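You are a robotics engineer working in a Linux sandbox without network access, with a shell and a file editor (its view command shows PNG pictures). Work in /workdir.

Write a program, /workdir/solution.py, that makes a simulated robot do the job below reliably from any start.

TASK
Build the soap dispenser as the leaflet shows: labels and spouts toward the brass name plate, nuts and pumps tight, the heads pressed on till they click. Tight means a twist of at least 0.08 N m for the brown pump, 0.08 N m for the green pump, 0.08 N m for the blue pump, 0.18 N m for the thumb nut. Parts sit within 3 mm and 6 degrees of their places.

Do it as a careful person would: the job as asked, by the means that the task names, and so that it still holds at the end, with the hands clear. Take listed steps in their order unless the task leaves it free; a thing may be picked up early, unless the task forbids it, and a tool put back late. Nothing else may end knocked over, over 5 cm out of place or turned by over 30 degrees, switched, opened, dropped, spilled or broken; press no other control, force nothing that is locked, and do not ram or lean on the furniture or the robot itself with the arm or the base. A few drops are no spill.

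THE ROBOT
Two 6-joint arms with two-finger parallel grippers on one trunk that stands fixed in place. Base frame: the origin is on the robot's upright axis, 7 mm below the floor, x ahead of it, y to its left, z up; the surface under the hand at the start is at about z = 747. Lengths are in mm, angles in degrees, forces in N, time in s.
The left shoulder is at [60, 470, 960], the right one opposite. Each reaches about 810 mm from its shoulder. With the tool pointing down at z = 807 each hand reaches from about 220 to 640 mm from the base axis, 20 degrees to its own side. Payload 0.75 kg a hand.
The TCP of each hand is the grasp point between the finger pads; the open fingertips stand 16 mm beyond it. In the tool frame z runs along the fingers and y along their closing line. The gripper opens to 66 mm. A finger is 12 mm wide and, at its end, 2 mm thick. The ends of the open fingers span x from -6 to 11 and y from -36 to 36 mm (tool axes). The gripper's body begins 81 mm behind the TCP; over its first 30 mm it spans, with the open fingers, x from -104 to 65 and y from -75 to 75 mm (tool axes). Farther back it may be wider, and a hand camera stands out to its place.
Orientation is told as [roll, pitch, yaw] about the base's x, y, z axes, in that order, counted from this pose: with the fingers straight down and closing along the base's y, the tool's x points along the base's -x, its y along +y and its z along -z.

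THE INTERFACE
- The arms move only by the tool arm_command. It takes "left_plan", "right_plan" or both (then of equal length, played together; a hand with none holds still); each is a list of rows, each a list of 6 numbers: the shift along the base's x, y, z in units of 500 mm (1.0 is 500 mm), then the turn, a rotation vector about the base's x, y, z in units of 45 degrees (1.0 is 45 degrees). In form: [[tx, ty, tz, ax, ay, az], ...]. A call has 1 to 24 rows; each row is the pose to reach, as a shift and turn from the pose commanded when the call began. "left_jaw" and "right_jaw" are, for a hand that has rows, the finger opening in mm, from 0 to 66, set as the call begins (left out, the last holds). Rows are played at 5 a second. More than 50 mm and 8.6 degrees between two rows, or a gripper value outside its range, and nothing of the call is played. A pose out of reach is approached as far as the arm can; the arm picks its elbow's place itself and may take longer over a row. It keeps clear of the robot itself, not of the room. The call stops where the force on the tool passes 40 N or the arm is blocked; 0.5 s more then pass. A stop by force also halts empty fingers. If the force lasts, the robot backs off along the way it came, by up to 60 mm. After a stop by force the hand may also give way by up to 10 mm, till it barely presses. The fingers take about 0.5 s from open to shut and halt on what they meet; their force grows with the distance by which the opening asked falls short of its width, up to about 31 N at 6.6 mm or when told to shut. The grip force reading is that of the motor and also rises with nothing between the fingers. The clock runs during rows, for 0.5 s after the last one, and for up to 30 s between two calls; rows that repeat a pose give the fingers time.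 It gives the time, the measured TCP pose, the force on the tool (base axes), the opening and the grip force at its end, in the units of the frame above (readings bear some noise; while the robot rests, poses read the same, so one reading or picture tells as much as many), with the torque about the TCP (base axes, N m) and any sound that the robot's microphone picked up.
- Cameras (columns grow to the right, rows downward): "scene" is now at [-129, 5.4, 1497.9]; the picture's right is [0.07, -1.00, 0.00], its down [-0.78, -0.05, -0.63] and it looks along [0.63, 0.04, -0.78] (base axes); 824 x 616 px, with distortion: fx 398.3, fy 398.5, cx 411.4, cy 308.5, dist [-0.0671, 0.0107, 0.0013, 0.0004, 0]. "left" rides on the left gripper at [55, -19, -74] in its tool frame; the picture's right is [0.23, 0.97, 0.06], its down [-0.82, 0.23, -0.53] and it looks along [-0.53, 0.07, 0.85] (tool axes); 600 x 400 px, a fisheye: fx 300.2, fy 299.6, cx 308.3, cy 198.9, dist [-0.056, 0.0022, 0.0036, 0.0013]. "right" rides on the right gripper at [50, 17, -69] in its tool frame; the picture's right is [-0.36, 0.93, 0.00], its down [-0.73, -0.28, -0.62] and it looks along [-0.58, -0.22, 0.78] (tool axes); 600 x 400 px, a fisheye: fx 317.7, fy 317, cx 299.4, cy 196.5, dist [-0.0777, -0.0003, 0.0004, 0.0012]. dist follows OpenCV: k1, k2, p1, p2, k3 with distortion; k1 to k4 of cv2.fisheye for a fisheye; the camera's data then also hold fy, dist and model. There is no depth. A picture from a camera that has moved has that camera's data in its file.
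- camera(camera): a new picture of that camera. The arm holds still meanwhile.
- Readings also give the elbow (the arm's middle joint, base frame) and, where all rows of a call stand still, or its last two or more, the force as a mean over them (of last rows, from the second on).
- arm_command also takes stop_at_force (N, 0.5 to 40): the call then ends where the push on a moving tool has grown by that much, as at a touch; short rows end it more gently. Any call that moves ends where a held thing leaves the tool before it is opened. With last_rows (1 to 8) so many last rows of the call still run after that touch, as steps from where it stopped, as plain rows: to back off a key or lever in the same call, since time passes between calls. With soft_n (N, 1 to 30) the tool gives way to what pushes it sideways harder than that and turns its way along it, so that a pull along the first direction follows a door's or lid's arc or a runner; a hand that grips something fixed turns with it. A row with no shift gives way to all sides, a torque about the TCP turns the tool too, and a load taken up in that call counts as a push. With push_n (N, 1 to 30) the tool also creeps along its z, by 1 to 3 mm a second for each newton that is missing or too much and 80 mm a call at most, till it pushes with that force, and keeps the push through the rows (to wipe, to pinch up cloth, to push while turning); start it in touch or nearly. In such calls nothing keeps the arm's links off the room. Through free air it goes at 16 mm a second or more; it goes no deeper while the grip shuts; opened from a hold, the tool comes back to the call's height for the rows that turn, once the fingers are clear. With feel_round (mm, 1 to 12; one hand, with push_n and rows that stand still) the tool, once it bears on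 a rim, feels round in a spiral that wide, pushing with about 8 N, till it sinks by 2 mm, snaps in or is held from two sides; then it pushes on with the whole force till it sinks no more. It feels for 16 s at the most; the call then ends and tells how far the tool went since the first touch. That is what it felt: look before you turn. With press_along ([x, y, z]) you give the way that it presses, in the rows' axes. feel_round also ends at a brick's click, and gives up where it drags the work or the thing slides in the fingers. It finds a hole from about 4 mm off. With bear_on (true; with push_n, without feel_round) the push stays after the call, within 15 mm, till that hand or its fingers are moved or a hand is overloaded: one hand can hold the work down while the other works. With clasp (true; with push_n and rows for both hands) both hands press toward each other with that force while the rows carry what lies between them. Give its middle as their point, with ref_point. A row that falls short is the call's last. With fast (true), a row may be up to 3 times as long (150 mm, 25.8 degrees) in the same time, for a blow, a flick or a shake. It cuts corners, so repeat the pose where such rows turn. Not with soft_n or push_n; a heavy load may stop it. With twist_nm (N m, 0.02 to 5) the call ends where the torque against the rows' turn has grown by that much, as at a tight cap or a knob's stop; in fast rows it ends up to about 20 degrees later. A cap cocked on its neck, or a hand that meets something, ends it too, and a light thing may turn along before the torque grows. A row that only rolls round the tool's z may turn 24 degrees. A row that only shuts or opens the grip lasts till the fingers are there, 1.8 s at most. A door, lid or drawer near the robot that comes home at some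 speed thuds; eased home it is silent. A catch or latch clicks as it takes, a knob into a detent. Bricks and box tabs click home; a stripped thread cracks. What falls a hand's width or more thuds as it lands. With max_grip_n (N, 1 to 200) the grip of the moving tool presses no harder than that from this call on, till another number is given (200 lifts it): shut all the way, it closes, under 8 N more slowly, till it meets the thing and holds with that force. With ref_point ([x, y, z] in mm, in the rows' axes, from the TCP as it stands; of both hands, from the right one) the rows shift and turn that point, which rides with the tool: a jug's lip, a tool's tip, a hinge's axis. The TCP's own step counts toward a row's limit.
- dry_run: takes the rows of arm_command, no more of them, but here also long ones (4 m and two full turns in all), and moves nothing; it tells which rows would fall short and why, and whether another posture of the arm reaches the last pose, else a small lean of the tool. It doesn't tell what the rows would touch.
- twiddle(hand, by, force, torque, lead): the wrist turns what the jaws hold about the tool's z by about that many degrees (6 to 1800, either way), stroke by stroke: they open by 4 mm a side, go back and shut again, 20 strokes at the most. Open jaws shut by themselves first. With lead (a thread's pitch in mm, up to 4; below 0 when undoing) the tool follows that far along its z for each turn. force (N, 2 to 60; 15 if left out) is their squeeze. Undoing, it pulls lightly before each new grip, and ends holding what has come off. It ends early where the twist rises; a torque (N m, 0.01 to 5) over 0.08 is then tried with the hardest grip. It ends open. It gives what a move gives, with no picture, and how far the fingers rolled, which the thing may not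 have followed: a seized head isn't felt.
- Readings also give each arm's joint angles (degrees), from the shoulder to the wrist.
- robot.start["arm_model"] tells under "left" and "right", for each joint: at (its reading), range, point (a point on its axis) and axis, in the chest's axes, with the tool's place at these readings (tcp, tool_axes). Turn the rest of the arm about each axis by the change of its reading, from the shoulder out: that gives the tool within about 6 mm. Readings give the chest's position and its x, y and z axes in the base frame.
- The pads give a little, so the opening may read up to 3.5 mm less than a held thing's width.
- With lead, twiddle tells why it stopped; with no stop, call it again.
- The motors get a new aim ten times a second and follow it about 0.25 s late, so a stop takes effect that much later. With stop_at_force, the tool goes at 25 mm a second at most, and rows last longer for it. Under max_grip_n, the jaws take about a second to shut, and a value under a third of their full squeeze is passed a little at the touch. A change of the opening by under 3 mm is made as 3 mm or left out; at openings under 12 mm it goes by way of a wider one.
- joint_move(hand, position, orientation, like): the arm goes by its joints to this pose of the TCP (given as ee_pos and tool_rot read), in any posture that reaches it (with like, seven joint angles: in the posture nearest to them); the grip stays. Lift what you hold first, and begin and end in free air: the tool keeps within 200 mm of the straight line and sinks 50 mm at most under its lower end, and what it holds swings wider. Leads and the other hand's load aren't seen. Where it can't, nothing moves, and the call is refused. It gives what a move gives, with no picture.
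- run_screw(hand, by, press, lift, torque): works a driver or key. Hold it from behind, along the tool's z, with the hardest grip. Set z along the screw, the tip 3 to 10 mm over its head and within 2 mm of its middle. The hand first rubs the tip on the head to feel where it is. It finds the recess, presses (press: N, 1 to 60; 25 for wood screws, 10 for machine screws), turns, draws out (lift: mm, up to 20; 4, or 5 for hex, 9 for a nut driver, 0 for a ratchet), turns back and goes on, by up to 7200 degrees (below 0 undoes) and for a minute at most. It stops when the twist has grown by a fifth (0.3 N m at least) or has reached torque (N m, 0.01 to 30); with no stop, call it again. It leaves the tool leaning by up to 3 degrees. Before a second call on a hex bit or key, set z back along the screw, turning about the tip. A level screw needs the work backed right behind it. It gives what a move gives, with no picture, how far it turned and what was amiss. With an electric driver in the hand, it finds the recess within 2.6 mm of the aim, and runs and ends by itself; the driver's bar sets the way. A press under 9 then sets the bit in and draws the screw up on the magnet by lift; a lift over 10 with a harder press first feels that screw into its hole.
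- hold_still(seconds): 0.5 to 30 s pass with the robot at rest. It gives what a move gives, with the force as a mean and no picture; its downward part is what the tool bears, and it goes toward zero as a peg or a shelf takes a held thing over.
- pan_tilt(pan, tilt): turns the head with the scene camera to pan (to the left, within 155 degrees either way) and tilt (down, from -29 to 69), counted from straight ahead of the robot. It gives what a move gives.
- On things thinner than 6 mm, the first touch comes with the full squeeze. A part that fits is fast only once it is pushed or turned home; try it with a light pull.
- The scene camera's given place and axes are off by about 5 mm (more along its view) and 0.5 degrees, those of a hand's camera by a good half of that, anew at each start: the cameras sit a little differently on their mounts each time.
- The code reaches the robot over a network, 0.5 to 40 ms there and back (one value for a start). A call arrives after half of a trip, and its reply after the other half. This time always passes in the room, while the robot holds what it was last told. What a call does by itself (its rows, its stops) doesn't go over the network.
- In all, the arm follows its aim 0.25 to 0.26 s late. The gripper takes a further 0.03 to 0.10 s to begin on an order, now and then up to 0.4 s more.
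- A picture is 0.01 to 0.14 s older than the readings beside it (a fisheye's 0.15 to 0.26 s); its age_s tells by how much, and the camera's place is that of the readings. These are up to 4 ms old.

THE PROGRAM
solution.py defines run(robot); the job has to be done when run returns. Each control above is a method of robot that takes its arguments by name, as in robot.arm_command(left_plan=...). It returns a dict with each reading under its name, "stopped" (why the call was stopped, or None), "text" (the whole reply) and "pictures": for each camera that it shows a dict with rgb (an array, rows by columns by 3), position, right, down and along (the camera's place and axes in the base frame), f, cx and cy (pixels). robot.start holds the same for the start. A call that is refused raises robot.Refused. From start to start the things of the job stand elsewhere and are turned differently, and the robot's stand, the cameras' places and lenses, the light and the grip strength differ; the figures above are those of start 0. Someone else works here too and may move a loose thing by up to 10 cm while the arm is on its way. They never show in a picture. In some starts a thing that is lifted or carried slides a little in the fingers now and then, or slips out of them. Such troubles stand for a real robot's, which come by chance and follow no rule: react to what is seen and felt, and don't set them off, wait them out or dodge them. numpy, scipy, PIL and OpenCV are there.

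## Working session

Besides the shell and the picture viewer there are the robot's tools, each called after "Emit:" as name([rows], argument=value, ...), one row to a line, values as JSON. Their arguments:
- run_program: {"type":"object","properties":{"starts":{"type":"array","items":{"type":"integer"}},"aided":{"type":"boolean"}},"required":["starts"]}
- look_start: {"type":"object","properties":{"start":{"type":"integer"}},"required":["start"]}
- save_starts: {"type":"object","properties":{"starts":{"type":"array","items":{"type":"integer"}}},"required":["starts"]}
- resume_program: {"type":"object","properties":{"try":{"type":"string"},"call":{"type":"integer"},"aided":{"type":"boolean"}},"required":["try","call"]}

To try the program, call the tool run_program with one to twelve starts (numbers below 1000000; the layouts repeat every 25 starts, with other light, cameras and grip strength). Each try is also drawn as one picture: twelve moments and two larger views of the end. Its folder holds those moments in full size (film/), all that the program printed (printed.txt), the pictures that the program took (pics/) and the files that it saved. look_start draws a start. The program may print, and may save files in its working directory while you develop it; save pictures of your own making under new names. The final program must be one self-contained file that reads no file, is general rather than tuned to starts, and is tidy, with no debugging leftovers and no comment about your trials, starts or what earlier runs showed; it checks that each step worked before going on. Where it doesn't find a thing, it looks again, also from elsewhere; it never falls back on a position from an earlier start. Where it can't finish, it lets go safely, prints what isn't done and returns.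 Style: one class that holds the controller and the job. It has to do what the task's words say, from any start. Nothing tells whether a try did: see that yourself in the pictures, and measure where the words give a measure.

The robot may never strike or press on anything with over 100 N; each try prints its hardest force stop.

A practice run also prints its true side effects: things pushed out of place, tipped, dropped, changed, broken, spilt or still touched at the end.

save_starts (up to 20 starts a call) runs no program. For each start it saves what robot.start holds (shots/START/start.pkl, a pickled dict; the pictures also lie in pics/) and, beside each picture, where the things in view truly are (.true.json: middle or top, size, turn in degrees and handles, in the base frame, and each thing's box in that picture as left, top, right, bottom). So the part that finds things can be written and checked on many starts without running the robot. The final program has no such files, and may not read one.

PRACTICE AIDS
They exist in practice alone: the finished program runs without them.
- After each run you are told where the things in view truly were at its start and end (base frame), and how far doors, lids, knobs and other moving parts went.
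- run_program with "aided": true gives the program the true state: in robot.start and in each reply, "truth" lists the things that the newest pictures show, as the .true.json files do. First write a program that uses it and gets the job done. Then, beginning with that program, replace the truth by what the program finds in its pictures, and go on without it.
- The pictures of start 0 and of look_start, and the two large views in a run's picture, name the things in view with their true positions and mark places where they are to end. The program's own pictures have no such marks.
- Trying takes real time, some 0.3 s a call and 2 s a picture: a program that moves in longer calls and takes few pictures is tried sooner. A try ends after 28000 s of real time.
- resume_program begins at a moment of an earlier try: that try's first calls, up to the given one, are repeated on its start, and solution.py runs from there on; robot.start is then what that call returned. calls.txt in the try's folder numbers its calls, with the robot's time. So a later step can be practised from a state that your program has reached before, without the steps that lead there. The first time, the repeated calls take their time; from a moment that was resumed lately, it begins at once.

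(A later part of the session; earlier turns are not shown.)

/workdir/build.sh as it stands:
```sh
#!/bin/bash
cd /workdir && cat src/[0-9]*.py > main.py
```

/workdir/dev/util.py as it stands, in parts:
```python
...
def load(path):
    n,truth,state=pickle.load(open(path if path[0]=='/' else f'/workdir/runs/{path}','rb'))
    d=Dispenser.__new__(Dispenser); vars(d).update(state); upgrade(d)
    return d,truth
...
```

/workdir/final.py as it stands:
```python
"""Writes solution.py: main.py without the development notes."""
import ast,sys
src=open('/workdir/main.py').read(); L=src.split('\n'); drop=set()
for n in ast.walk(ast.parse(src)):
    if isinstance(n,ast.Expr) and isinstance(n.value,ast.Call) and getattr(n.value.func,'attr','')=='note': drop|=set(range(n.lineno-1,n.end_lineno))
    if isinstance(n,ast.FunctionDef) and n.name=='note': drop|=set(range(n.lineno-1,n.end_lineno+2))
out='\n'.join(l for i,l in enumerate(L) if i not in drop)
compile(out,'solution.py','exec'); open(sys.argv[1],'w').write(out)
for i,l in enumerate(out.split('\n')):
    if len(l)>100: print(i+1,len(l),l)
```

```bash
cd /workdir && ls runs/058_start101 | head; grep -n -i "bar" runs/058_start101/dev.txt | head -30 | cut -c1-260; grep -n "62" src/55_seeing.py src/65_finding.py | head
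```

```text
bB.pkl
bar.pkl
barx.pkl
calls.txt
dev.txt
film
film.png
gB.pkl
log.pkl
looks.pkl
4:[4]   seek lock bar [907. 678. 736.] [40 99 40  0  0  0]
5:[4]   seek lock bar [475. 500. 736.] [60 99 60  0  0  0]
17:[4] scene lf:87 base:81 st:68 bar:61 rB:52 gB:80 bB:78 rP:75 gP:57 bP:76 rH:78 gH:74 bH:76 1N:87 2N:85
20:[7] left lf:44 base:83 st:69 bar:59 rB:75 gB:80 bB:74 rP:73 gH:72 1N:83
21:[9] left lf:89 base:81 st:61 bar:60 rB:81 gB:82 bB:75 gH:77 1N:89
25:[19] left base:76 bar:59 rB:67 gB:69 bB:71 gH:71 1N:77
30:[24] left lf:82 base:80 st:56 bar:65 rB:71 gB:82 bB:80 gP:79 rH:67 gH:77 bH:73 1N:75 2N:85
32:[28] right base:77 st:65 bar:54 rB:78 gB:81 bB:79 rP:70 gP:60 1N:83
35:[34] right lf:56 base:77 st:68 bar:56 rB:81 gB:78 bB:67 rP:67 bP:69 gH:70 1N:83
37:[37] right lf:79 base:72 st:70 bar:60 rB:85 bB:73 rP:66 gP:59 bP:71 rH:70 1N:85 2N:77
43:[44] right base:82 bar:48 bB:66 1N:75 2N:84
46:[53] right base:81 bar:43 bB:72 bH:79 1N:85 2N:84
50:[67] right lf:73 base:11 st:84 bar:45 rB:75 gB:77 gP:79 rH:64 gH:70 bH:76 2N:82
51:[69] right lf:77 base:47 st:80 bar:41 rB:69 gB:77 gP:76 rH:66 gH:61
54:[75] right lf:72 st:86 bar:6 rB:16 gB:70
62:[99] right base:47 bar:23 rB:73 gB:77 bB:8 rP:58 gP:81 gH:70 1N:86 2N:85
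63:[106] right lf:25 base:44 bar:2 rB:69 gB:80 bB:73 rP:52 gP:70 rH:70 gH:70 1N:86 2N:85
69:[120] right lf:73 st:87 bar:18 gB:75 gP:83
70:[130] right lf:77 st:84 bar:40 rB:78 gB:79 gP:83 rH:67 gH:66 bH:76 2N:84
92:[190] right base:44 st:63 bar:42 rB:16 bB:74 rP:59 bP:77 rH:83
93:[197] right base:41 st:59 bar:7 rB:70 gB:19 bB:76 rP:63 bP:74 rH:78 1N:83
97:[201] left lf:86 bar:64 rB:68 gB:69 bB:40
98:[203] left lf:86 bar:62 rB:57 gB:73
101:[209] left lf:79 bar:65 rB:66 gB:80
125:[226] left lf:89 bar:23 gB:67 gH:66
126:[228] left lf:91 bar:5 gB:59 gH:77
128:[234] left lf:90 bar:20 gB:68 gH:69
186:[283] BEGIN lock bar t 507.2
187:[283] checkpoint bar
188:[283] move lock bar left 1.4 [351.59  38.5  858.87] 40 0.5 [ 0.  0. 70.]
```

```bash
cd /workdir && cat dev/util.py; cat ex/bar.py; cat mk.sh; cat dry.sh
```

```text
import sys; sys.path.insert(0,'/workdir')
from main import *
import pickle,json,os,glob,time
np.set_printoptions(precision=2,suppress=True,linewidth=200)
def rtool(o,h):
    T=shift(o[h+'_ee_pos']); T[:3,:3]=Rotation.from_euler('xyz',o[h+'_tool_rot'],degrees=True).as_matrix(); return T@DOWN
def kind_of(n):
    for k,v in [('base','base'),('bottle','bottle'),('lock','bar'),('nut','nut'),('head','head'),('stand','stand'),('pump','pump'),('rest','rest'),('leaflet','leaflet')]:
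        if k in n: return v
def colour_of(n): return {'brown':BROWN,'green':GREEN,'blue':BLUE}.get(n.split()[0])
def true_pose(t,yaw=None):
    k=kind_of(t['name']); c=np.array(t['centre']); z=c[2]-t['size'][2]/2; yaw=t['yaw'] if yaw is None else yaw
    if k=='pump' and t['tilt']>45: return shift(c)@turn(Z,yaw)@turn(Y,90)@shift(Z*31)
    if k=='pump': return shift(c+Z*31)
    return shift([c[0],c[1],z])@turn(Z,yaw)@shift(Y*11.5*(k=='head'))
def shot_truth(i):
    out={}
    for c in ['scene','left','right']:
        for t in json.load(open(f'/workdir/shots/{i}/pics/000_{c}.true.json'))['things']:
            if kind_of(t['name']): out[(t['name'],tuple(t['centre']))]=t
    return list(out.values())
def shape_of(t):
    k=kind_of(t['name']); c=colour_of(t['name'])
    return dict(base=make_base,bar=make_bar,stand=make_stand,nut=make_nut,bottle=lambda:make_bottle(c),pump=lambda:make_pump(c),head=lambda:make_head(c),leaflet=make_leaflet)[k]()
PAL=np.array([(150,190,210),(255,255,255),(255,0,255),(110,80,80),(0,0,0),(0,255,255),(0,140,255),(0,0,180),(0,180,0),(255,60,0)],np.uint8)
def paintmap(v):
    im=PAL[np.where(v.paints[TABLE]>0,0,v.paints.argmax(0))]; im[(v.paints[BROWN]>0)&(v.paints[WOOD]>0)]=(80,80,255); im[v.paints.max(0)<=0]=(128,128,128); return im
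def overlay(d,v,S=1.5,gamma=.75):
    im=cv2.resize((255*(v.image[...,::-1]/255)**gamma).astype(np.uint8),None,fx=S,fy=S,interpolation=cv2.INTER_CUBIC)
    for t in d.known():
        P=d.pose(t); b=visible(v,t.shape,P,d.screens(v,t))
        if not len(b.edges): continue
        uv=trace(v,b.edges,P)[1]
        for p in uv: cv2.circle(im,tuple(((p+.5)*S*16-8).astype(int)),12,(0,0,255) if not t.trust else (0,255,255),-1,cv2.LINE_AA,4)
        cv2.putText(im,f'{t.fit:.2f}',tuple((uv.min(0)*S).astype(int)),0,.4,(255,0,255))
    return im
def compare(d,truth,shiftz=True):
    out=[]; E=[]
    for t in d.things:
        c=[u for u in truth if kind_of(u['name'])==t.kind and (t.kind=='nut' or colour_of(u['name']) in(None,t.paint))]
        if not c: continue
        if not t.found: out.append(f'{t.name}:MISSING'); continue
        P=d.pose(t); c.sort(key=lambda u:length(np.array(u['centre'])-P[:3,3])); u=c[0]
        if t.kind=='pump': e=np.r_[carry(P,-31*Z)-u['centre'],0]
        elif t.kind=='leaflet': e=np.r_[carry(P,[0,96.5,132.5])-u['centre'],(heading(P[:3,0])-u['yaw']+180)%360-180]
        else:
            g=gap(P,true_pose(u)); m={'nut':1e-9,'bar':180,'stand':180}.get(t.kind,360); e=np.r_[g[:3],(g[5]+m/2)%m-m/2]
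        E.append((t,e))
    med=np.median([e[:3] for t,e in E],0) if E else 0
    return out,med,[(t,e-np.r_[med,0]) for t,e in E]
def short(t):
    w=t.name.split(); return {'brown':'r','green':'g','blue':'b','first':'1','second':'2'}.get(w[0],'')+{'bottle':'B','pump':'P','head':'H','nut':'N','leaflet':'lf','base':'base','stand':'st','bar':'bar'}[w[-1]]+':'
def upgrade(d):
    new=Dispenser(Record(start=pickle.load(open('/workdir/shots/0/start.pkl','rb'))))
    for a,b in zip(d.frames+d.arms,new.frames+new.arms):
        for k,v in vars(b).items():
            if k not in vars(a) or k in('grips','shape','fitting','places','rests','twins'): setattr(a,k,v)
        if hasattr(a,'votes') and len(a.votes)!=len(a.twins): a.votes=b.votes
    for k,v in vars(new).items(): vars(d).setdefault(k,v)
    if d.deck_contrast is None: d.deck_contrast=np.array([-0.059,0.189,-0.971])
    d.parts=d.bottles+[d.bar]+d.nuts+d.pumps+d.heads
    for b,p,h in zip(d.bottles,d.pumps,d.heads): p.support,h.support=b,p
    if d.home is None and d.ceiling==70:
        d.home=d.stand.pose; d.bar_rest=[placed(BAR_REST,d.bar.pose)]
        for t in d.things: t.trust=t.trust or .7
    if d.bar_rest and len(d.bar_rest[0])==1:
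        s=d.bar_rest[0][0]; P=np.eye(4); P[:3,:3]=s[3:6,:3].T; P[:3,3]=P[:3,:3]@(-s[3:6,3]-(100,62,-5)); d.bar_rest=[placed(BAR_REST,P)]
    if len(d.fixtures)>3: d.fixtures,d.bar_rest=d.fixtures[:3],[d.fixtures[3:]]
def load(path):
    n,truth,state=pickle.load(open(path if path[0]=='/' else f'/workdir/runs/{path}','rb'))
    d=Dispenser.__new__(Dispenser); vars(d).update(state); upgrade(d)
    return d,truth
def topmap(d,path='/workdir/v/a.png',extra=(),S=.8):
    W,H=int(1500*S),int(900*S); im=np.full((H,W,3),255,np.uint8)
    px=lambda p:(int((750-p[1])*S),int((900-p[0])*S))
    for c,b in zip(d.cells,d.bare): cv2.circle(im,px(c),int(7*S),(200,235,245) if b>.3 else (200,200,200) if b<-.3 else (245,245,245),-1)
    for a in d.arms: cv2.circle(im,px(a.shoulder[:3,3]),int(555*S),(0,200,0)); cv2.circle(im,px(a.shoulder[:3,3]),8,(0,0,0),-1); cv2.circle(im,px(d.tool(a)[:3,3]),6,(0,0,255),2)
    for t in d.known():
        P=d.pose(t); sk=t.shape.skin; pts=carry(P,sk[:,:3])
        for i in np.argsort(pts[:,2]): cv2.circle(im,px(pts[i]),2,[int(v) for v in PAL[int(sk[i,7])]*.9],-1)
        cv2.putText(im,short(t),px(P[:3,3]),0,.4,(0,0,0))
    for p in extra: cv2.circle(im,px(p),2,(0,0,255),-1)
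    cv2.imwrite(path,im)
def picture(f):
    p=json.load(open(f[:-3]+'json')); p['rgb']=cv2.imread(f)[...,::-1].copy(); return p
class Replay:
    """serves the logged replies and pictures of a run"""
    def __init__(s,run):
        s.log=pickle.load(open(f'/workdir/runs/{run}/log.pkl','rb')); s.pics=sorted(f for f in glob.glob(f'/workdir/runs/{run}/pics/*.png') if '/000_' not in f)
        s.pics.sort(key=lambda f:int(os.path.basename(f).split('_')[0]))
        k=sum(l[1]=='camera' for l in s.log); s.pics=s.pics[-k:]
        n=int(run.split('start')[1]); f=f'/workdir/runs/{run}/start.pkl'
        s.start=pickle.load(open(f if os.path.exists(f) else f'/workdir/shots/{n}/start.pkl','rb')); s.i=s.j=0
    def __getattr__(s,name):
        def f(**k):
            n,nm,kk,o=s.log[s.i]; s.i+=1
            if nm=='camera': o=dict(o,pictures={kk['camera']:picture(s.pics[s.j])}); s.j+=1
            return o
        return f
def replay(run,cls=Dispenser,d=None,upto=1e9):
    r=Replay(run)
    if d is None: d=cls(r)
    d.robot=r
    while r.i<len(r.log) and r.log[r.i][0]<=upto:
        n,nm,k,o=r.log[r.i]; r.n=n
        if nm=='camera': d.look({a.name:a for a in d.arms}.get(k['camera']))
        else: d.call(nm)
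    return d
def looks(run):
    """{call: loader} for every look of a run"""
    f=open(f'/workdir/runs/{run}/looks.pkl','rb'); L=[]
    while f.peek(1): L.append(pickle.load(f))
    pics=sorted(glob.glob(f'/workdir/runs/{run}/pics/*.png'),key=lambda f:int(os.path.basename(f).split('_')[0]))[-len(L):]
    def get(l,p):
        v=make_view(picture(p)); v.pose=l[2]; appraise(v,l[5],l[6] if len(l)>6 else np.array([-0.059,0.189,-0.971])); v.things=l[3]; v.tools=l[4]; v.cam=l[1]
        v.solids={n:placed(shape_of(dict(name=n)).solids,P,.7) for n,P in l[3].items()}
        for i,(T,o) in enumerate(l[4]): v.solids[i]=placed(join(*[moved(b,shift(Y*s*o/2)) for s,b in FINGERS.items()]).solids,T,.7)
        v.screens=lambda name:np.concatenate([s for n,s in v.solids.items() if n!=name])
        return v
    return {l[0]:(lambda l=l,p=p:get(l,p)) for l,p in zip(L,pics)}
def surveyed(i):
    d,truth=load(sorted(glob.glob(f'/workdir/runs/*_start{i}/survey.pkl'))[-1])
    for t in d.things: t.trust=.7
    for a in d.arms: vars(a).setdefault('stiction',np.ones(6))
    return d
# practice only: the bar is mounted again and again, with a bad first aim; at last a bottle is taken out unknown to the program
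LIMITS[:] = [18, 2600]
_line_up, _sink = Dev.line_up, Dev.sink
def line_up(d, arm, gate, offset):
    t = arm.load
    if t is d.bar and d.trick in 'ab' and gate is t.fitting.gates[0]:
        d.good_seat = t.seat; x = d.dice.choice(POSTS); s = d.dice.choice((-1, 1))
        t.seat = t.seat @ (shift(X * x) @ turn(Z, s * d.dice.uniform(1, 1.6)) @ shift(-X * x) if d.trick == 'a' else shift(X * s * d.dice.uniform(2, 3.2)))
        d.say('TRICK', d.trick, gap(t.seat, d.good_seat)); d.trick = '-'
    _line_up(d, arm, gate, offset)
    if t is d.bar and d.trick == 'c' and gate is t.fitting.gates[1]:
        d.say('TRICK c'); d.trick = '-'; raise RuntimeError('pretended')
def sink(d, arm, gate, offset):
    t = arm.load; tricked = t is d.bar and d.good_seat is not None
    r = _sink(d, arm, altered(gate, depth=9) if tricked else gate, offset)
    if tricked: t.seat, d.good_seat = d.good_seat, None
    return r
Dev.line_up, Dev.sink = line_up, sink
def result(d, p, *pre):
    t0 = d.reading['t']; pre = list(pre)
    def step(p):
        if pre: raise RuntimeError(pre.pop())
        d.install(p)
    ok = d.attempt(step, p); d.say('RESULT', p.name, 'ok' if ok and p.done else 'FAIL', int(d.reading['t'] - t0), d.truly(p))
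    if not ok: d.attempt(d.recover)
def experiment(d):
    d.dice = np.random.default_rng(int(abs(d.reading['left_ee_pos'][0]) * 10 + abs(d.reading['left_force'][0]) * 1000))
    d.trick, d.good_seat = '-', None
    d.attempt(d.survey); d.attempt(d.place_base)
    for p in d.bottles: result(d, p)
    for k, trick in enumerate('-ab-ca'):
        d.trick, d.bar.done = trick, False
        result(d, d.bar); d.bar.done = False
        d.attempt(d.set_aside, d.bar)
    t = d.bottles[d.dice.choice((0, 2))]; pose = t.pose; t.done = False
    for k in range(4):
        spots, costs = d.free_spots(t, shift(Z * HOVER) @ (t.rests[-1] @ t.twins if k < 2 else t.rests[:1]), d.reserved)
        move = d.plan(t, spots, t.grips, costs + length(spots[:, :3, 3] - d.pose(t)[:3, 3]) / 100)
        if move: break
    t.upset = 1; d.relay(t, move); d.say('TOOK OUT', t.name, t.pose[:3, 3], t.pose[:3, 2])
    d.assume(t, pose, (1, 1, 1, .2, .2, 1), under=d.base); t.done, t.upset, t.trust, t.fit = True, 0, .8, 0
    result(d, d.bar, 'pretended')
    d.attempt(d.overview); d.verdict()
#!/bin/bash
# mk.sh experiment.py [checkpoint.pkl]
cd /workdir && ./build.sh && { sed '/^def run(robot):/,$d' main.py; cat dev/wrap.py; echo "RESUME = '$2'"; cat ex/common.py $1; } > solution.py && python -m py_compile solution.py
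[ -n "$2" ] && python -c "import pickle;print('call',pickle.load(open('$2','rb'))[0])"
true
#!/bin/bash
cd /workdir; ./build.sh; export OMP_NUM_THREADS=1 OPENBLAS_NUM_THREADS=1
python dev/dry.py ${1:-0} $(seq 0 2 24) > /tmp/a.txt 2>&1 &  python dev/dry.py ${1:-0} $(seq 1 2 24) > /tmp/b.txt 2>&1; wait; cat /tmp/a.txt /tmp/b.txt | sort -n > /tmp/dry.txt
```

```bash
cd /workdir && export OMP_NUM_THREADS=1; grep -n "def follow" -A48 src/*.py | cut -d- -f3- | cut -c1-110; python - <<'E'
import sys; sys.path.insert(0,'dev')
from util import *
d,truth=load('058_start101/gB.pkl')
print([t for t in (truth.values() if isinstance(truth,dict) else truth) if 'lock' in t['name']])
print(d.bar.pose)
E
```

```text
src/55_seeing.py:84:    def follow(self, view, thing):
        """Fits a thing near where it is expected. A good fit goes into the estimate."""
        def search(samples, reach, lead):
            play = matrix[:, thing.slot] @ self.freedom(thing, reach).T
            wider, samples = doubt + play @ play.T + 0.7 ** 2 * np.eye(6), thinned(samples, 120)
            jitter = np.linalg.cholesky(wider).T
            seeds = nudge(pose, self.random.normal(0, 1.2, (400, 6)) @ jitter)
            best = climb(lambda poses: likeness(view, samples, thing.paint, poses), seeds,
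                         jitter / 2, self.random)
            other = fit_edges(view, body, best, pose, wider, screens, 0.7 * held)
            return other if other.fit > sighting.fit + lead else sighting

        pose, body, screens = self.pose(thing), self.whole(thing), self.screens(view, thing)
        matrix, held = self.sensitivity(view, thing), bool(view.arm) and thing is view.arm.load
        doubt = matrix @ self.covariance @ matrix.T + 0.4 ** 2 * np.eye(6)
        sighting = fit_edges(view, body, pose, pose, doubt, screens, 0.7 * held)
        if thing is self.bar and not (thing.hand or thing.mounted):
            for start in pose @ shift(np.outer(POCKETS[::2], X)):  # its holes look alike
                rival = fit_edges(view, body, start, start, doubt, screens)
                if rival.worth > max(sighting.worth, GOOD_FIT) and rival.fit > sighting.fit + 0.08:
                    sighting = rival
        scale = view.focal[0] / length(pose[:3, 3] - view.pose[:3, 3])
        blur = np.sqrt(np.trace(doubt[:3, :3]))
        if len(sighting.part.edges) and (sighting.fit < 0.65 or blur * scale > 6):
            sighting = search(sighting.part, 1, 0.025 if held else 0.05)
            if sighting.fit < 0.45 and not thing.mounted and (scale > 1.5 or thing is self.base):
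                sighting = search(body if held else sighting.part, 6, 0.12)
        sighting.fit *= sighting.share > 0.2 or length(gap(sighting.pose, pose)) < 4
        sighting.fit **= 0.55 if held else 1  # a load is out of focus and in the shade
        if sighting.fit > GOOD_FIT:
            if not held or self.changed(view, sighting):
                self.absorb(view, thing, sighting)
        elif (blur > 11 or scale < 0.5 or grazing(view, pose[:3, 3])
              or colouring(view, sighting.part, pose, BLACK) > -0.5):
            sighting.share = 0
        return sighting

    def changed(self, view, sighting):
        """Whether a hand's load shows in a new place. The same sight twice tells nothing more."""
        arm, edges = view.arm, sighting.part.edges
        if arm.sighted is not None:
            _, pixels, normals, weights = trace(view, edges, sighting.pose)
            before = trace(view, edges, view.pose @ arm.sighted)[1]
            offsets = np.sum((pixels - before) * normals, -1)
            if np.average(offsets ** 2, weights=weights) < 1.9 ** 2:
                return False
            self.note("slid", arm.load, np.average(offsets ** 2, weights=weights) ** 0.5)
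            self.loosen(arm.load, self.freedom(arm.load) / 2)
        arm.sighted = invert(view.pose) @ sighting.pose

src/60_moving.py:158:    def follow_route(self, arm, goal, jaw):
        path, arm.haven = self.route(arm, goal, jaw or 0), None
        for piece in np.array_split(path, len(path) // 17 + 1):
            self.swing(arm, piece, jaw)
        arm.haven = self.tool(arm)[:3, 3]

    def retreat(self, arm):
        """Takes a hand straight back to where its last travel ended."""
        tool = self.tool(arm)
        if arm.haven is not None and length(arm.haven - tool[:3, 3]) > 10:
            self.swing(arm, self.line(arm, shift(arm.haven - tool[:3, 3]) @ tool, 12, excess=13))

    def park(self, arm):
        side = np.sign(arm.shoulder[1, 3])
        self.follow_route(arm, inverse(shift((200, 50 * side, 100)) @ DOWN), None)
        arm.parked = True
[{'name': 'lock bar', 'centre': [429.0, 439.0, 762.0], 'size': [264.0, 40.0, 6.0], 'yaw': -128.0, 'tilt': 0, 'foot_top_z': [759.0, 765.0]}]
[[ -0.62   0.79   0.   464.25]
 [ -0.79  -0.62   0.01 490.98]
 [  0.01   0.     1.   756.83]
 [  0.     0.     0.     1.  ]]
```

```bash
cd /workdir && timeout 570 ./dry.sh; cut -c1-160 /tmp/dry.txt; ./build.sh; python final.py solution.py; python -m pyflakes solution.py 2>&1 | head; wc -l solution.py
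```

```text
0 OK cpu 10 moves 17 rows 3538 site0[0 0]0.4 st:r2.9 2N:r3.5 st:r0.9 rB:l1.0 gB:l0.8 bB:l1.1 bar:l1.4 1N:r1.8 2N:l3.0 rP:r3.7 gP:r3.6 bP:r5.1 bP:r3.3 rH:l1.2 gH
1 OK cpu 19 moves 19 rows 3336 site0[-120  -45]3.4 1N:r2.0 st:r7.9 gP:r5.9 st:r2.2 base:l1.2 site0[-45 -15]1.6 base:l1.0 site-116[0 0]0.1 rB:l0.6 gB:l0.7 bB:l1.
2 OK cpu 16 moves 20 rows 4030 site-116[-15  90]2.8 st:r6.2 bP:r7.4 st:r2.7 base:l1.4 site-116[0 0]0.8 rB:l4.0 rB:l0.7 gB:l0.9 bB:l0.9 bar:l1.8 1N:r1.1 2N:r3.0 
3 OK cpu 19 moves 19 rows 3350 site-116[ 30 165]2.9 base:l0.7 site116[-45  30]1.8 base:l1.1 site0[0 0]0.2 rB:l1.1 gB:l0.6 bB:l0.8 bar:l1.8 1N:l0.8 2N:r3.1 2N:l1
4 OK cpu 12 moves 17 rows 3382 site-116[-15 -30]2.4 st:r5.1 rP:r6.0 bH:r4.8 st:r1.1 base:r0.8 site-116[0 0]0.3 rB:l1.0 gB:l0.9 bB:l0.8 bar:l1.4 1N:r1.0 2N:l1.2 
5 OK cpu 17 moves 19 rows 3719 site0[-75  30]2.7 1N:r2.3 st:r4.6 rP:r3.9 st:r1.2 base:r1.3 site116[0 0]0.7 rB:l0.8 gB:l0.9 bB:l1.8 bB:l0.9 bar:l1.4 1N:r1.5 2N:l
6 OK cpu 22 moves 21 rows 3764 site116[-60  90]2.4 rP:r12.1 st:r3.7 bP:r5.8 st:r0.9 base:r0.9 site116[-30  30]1.8 base:r1.0 site116[0 0]0.1 rB:l1.0 gB:l0.8 bB:l
7 OK cpu 20 moves 18 rows 3089 site0[-150    0]6.3 2N:r4.0 gP:r6.8 base:r1.4 site0[-60   0]3.5 base:r1.1 site-116[0 0]0.8 rB:r0.8 gB:l2.8 gB:l3.0 bB:l1.6 bar:l6
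8 OK cpu 24 moves 20 rows 3756 site0[-60 195]4.3 rB:l1.8 base:r1.5 site0[-30 120]2.5 base:l1.4 site-116[-30  45]1.8 base:l1.1 site116[0 0]0.1 rB:l0.8 gB:l0.8 bB
9 OK cpu 17 moves 18 rows 3332 site116[ -60 -120]3.5 rP:l4.6 base:l0.8 site-116[-30  30]1.8 2N:l3.0 base:l0.9 site116[0 0]0.1 rB:l0.8 gB:l0.8 bB:l0.8 bar:l1.6 1
10 OK cpu 15 moves 16 rows 3218 site0[-75  45]2.2 base:l1.2 site-116[0 0]0.2 rB:l0.8 gB:l0.9 bB:l0.9 bar:l6.6 1N:r3.0 2N:r3.7 2N:l3.7 rP:l4.9 rP:l3.4 gP:r5.4 bP
11 OK cpu 18 moves 17 rows 3136 site-116[0 0]5.4 rB:r1.4 gB:l3.3 gB:r1.0 bB:l4.1 bB:r1.8 bar:l7.5 bar:r2.9 1N:r0.7 2N:r1.8 gP:r4.6 rP:r4.5 rP:r3.6 gP:r3.9 bP:r3
12 OK cpu 22 moves 24 rows 4118 site0[-90  90]4.6 gB:l1.9 st:r4.5 rP:r4.9 rH:r11.4 bH:l2.2 st:r1.0 base:l2.3 site0[-30  60]2.0 base:l1.2 site-116[0 0]0.1 rB:l0.
13 OK cpu 15 moves 18 rows 3565 site116[-120   30]2.8 st:r8.2 rP:r6.2 st:r5.1 base:l1.8 site116[-45  15]2.0 base:l0.9 site116[0 0]0.1 rB:l0.8 gB:l0.8 bB:l0.8 ba
14 OK cpu 15 moves 20 rows 3608 site116[-90  45]2.9 st:r3.5 rP:r6.4 gB:l2.8 gP:l8.1 bP:r5.2 st:r0.9 base:l1.5 site-116[0 0]1.1 rB:l1.0 gB:l0.8 bB:l1.0 bar:l1.7 
15 OK cpu 73 moves 26 rows 4148 site0[-165   30]3.6 base:r1.9 site0[-45  45]2.2 base:r1.3 site-116[0 0]0.2 1N:l2.9 rB:l0.7 gB:l1.9 gB:l0.7 bB:l1.2 bar:l1.4 1N:l
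16 OK cpu 17 moves 21 rows 3954 site-116[-75  30]2.7 rP:r7.1 st:r5.5 gP:r4.7 st:r0.8 base:l1.4 site-116[0 0]0.8 rB:l4.6 rB:l0.9 gB:l1.9 bB:l3.1 bB:l0.8 bar:l1.3
17 OK cpu 17 moves 17 rows 3302 site-116[-60 -15]3.9 rP:l6.9 rH:l2.2 base:l0.8 site-116[0 0]0.5 rB:l1.4 gB:l2.1 bB:l3.1 bB:r3.1 bar:l3.0 1N:r1.2 2N:r2.1 rP:l3.5
18 OK cpu 22 moves 19 rows 3342 site-116[-75 -90]4.8 st:r3.6 bP:r4.4 st:r1.0 base:l1.0 site-116[-15 -45]3.9 base:l0.8 site116[0 0]2.4 rB:r1.0 gB:l3.7 bB:l7.0 bB
19 OK cpu 17 moves 20 rows 3568 site116[-150  -60]3.8 rP:r7.4 st:r3.5 gP:r4.6 st:r0.9 base:r1.8 site0[-30 -30]2.8 base:r1.1 site-116[0 0]0.2 rB:l1.0 gB:l1.0 bB:
20 OK cpu 12 moves 13 rows 2855 site116[-75  45]2.7 base:l1.3 site-116[0 0]0.2 rB:l0.8 gB:l0.9 bB:l0.9 bar:l2.2 1N:r2.0 2N:l2.4 rP:l3.8 gP:r3.5 bP:l3.5 rH:l1.5 
21 OK cpu 20 moves 19 rows 3582 site0[-150  -30]2.8 base:l1.5 site0[-75 -15]2.0 base:l1.1 site-116[0 0]0.2 rB:l1.1 gB:l0.9 bB:l1.5 bar:l1.4 1N:r1.0 2N:r1.8 st:r
22 OK cpu 24 moves 23 rows 4066 site-116[-210    0]7.0 st:r5.1 rP:r8.5 gP:r7.5 rH:l3.3 st:r2.7 base:l3.8 site-116[-120 -165]4.0 base:l1.6 site-116[ -75 -105]3.5
23 OK cpu 24 moves 24 rows 4000 site116[ 15 285]7.1 rB:l2.6 bB:l3.2 base:r2.1 site-116[ 45 195]4.0 base:l1.0 site116[ 15 120]3.2 base:l1.1 site-116[0 0]1.7 rB:l
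24 OK cpu 16 moves 16 rows 3004 site-116[ -30 -150]4.9 rH:r2.3 base:r1.8 site-116[-15 -60]3.0 base:r1.0 site-116[0 0]1.2 rB:l3.6 rB:r1.3 gB:l4.6 bB:l1.9 bar:l2.
python3.13: No module named pyflakes
2414 solution.py
```

```bash
cd /workdir && cp -r src keep/src_059 && cp solution.py keep/solution_059.py && python -m py_compile solution.py && grep -n "note(\|open(\|pickle\|truth" solution.py | head; grep -n "^class \|^def run" solution.py
```

```text
955:class Dispenser:
2413:def run(robot):
```

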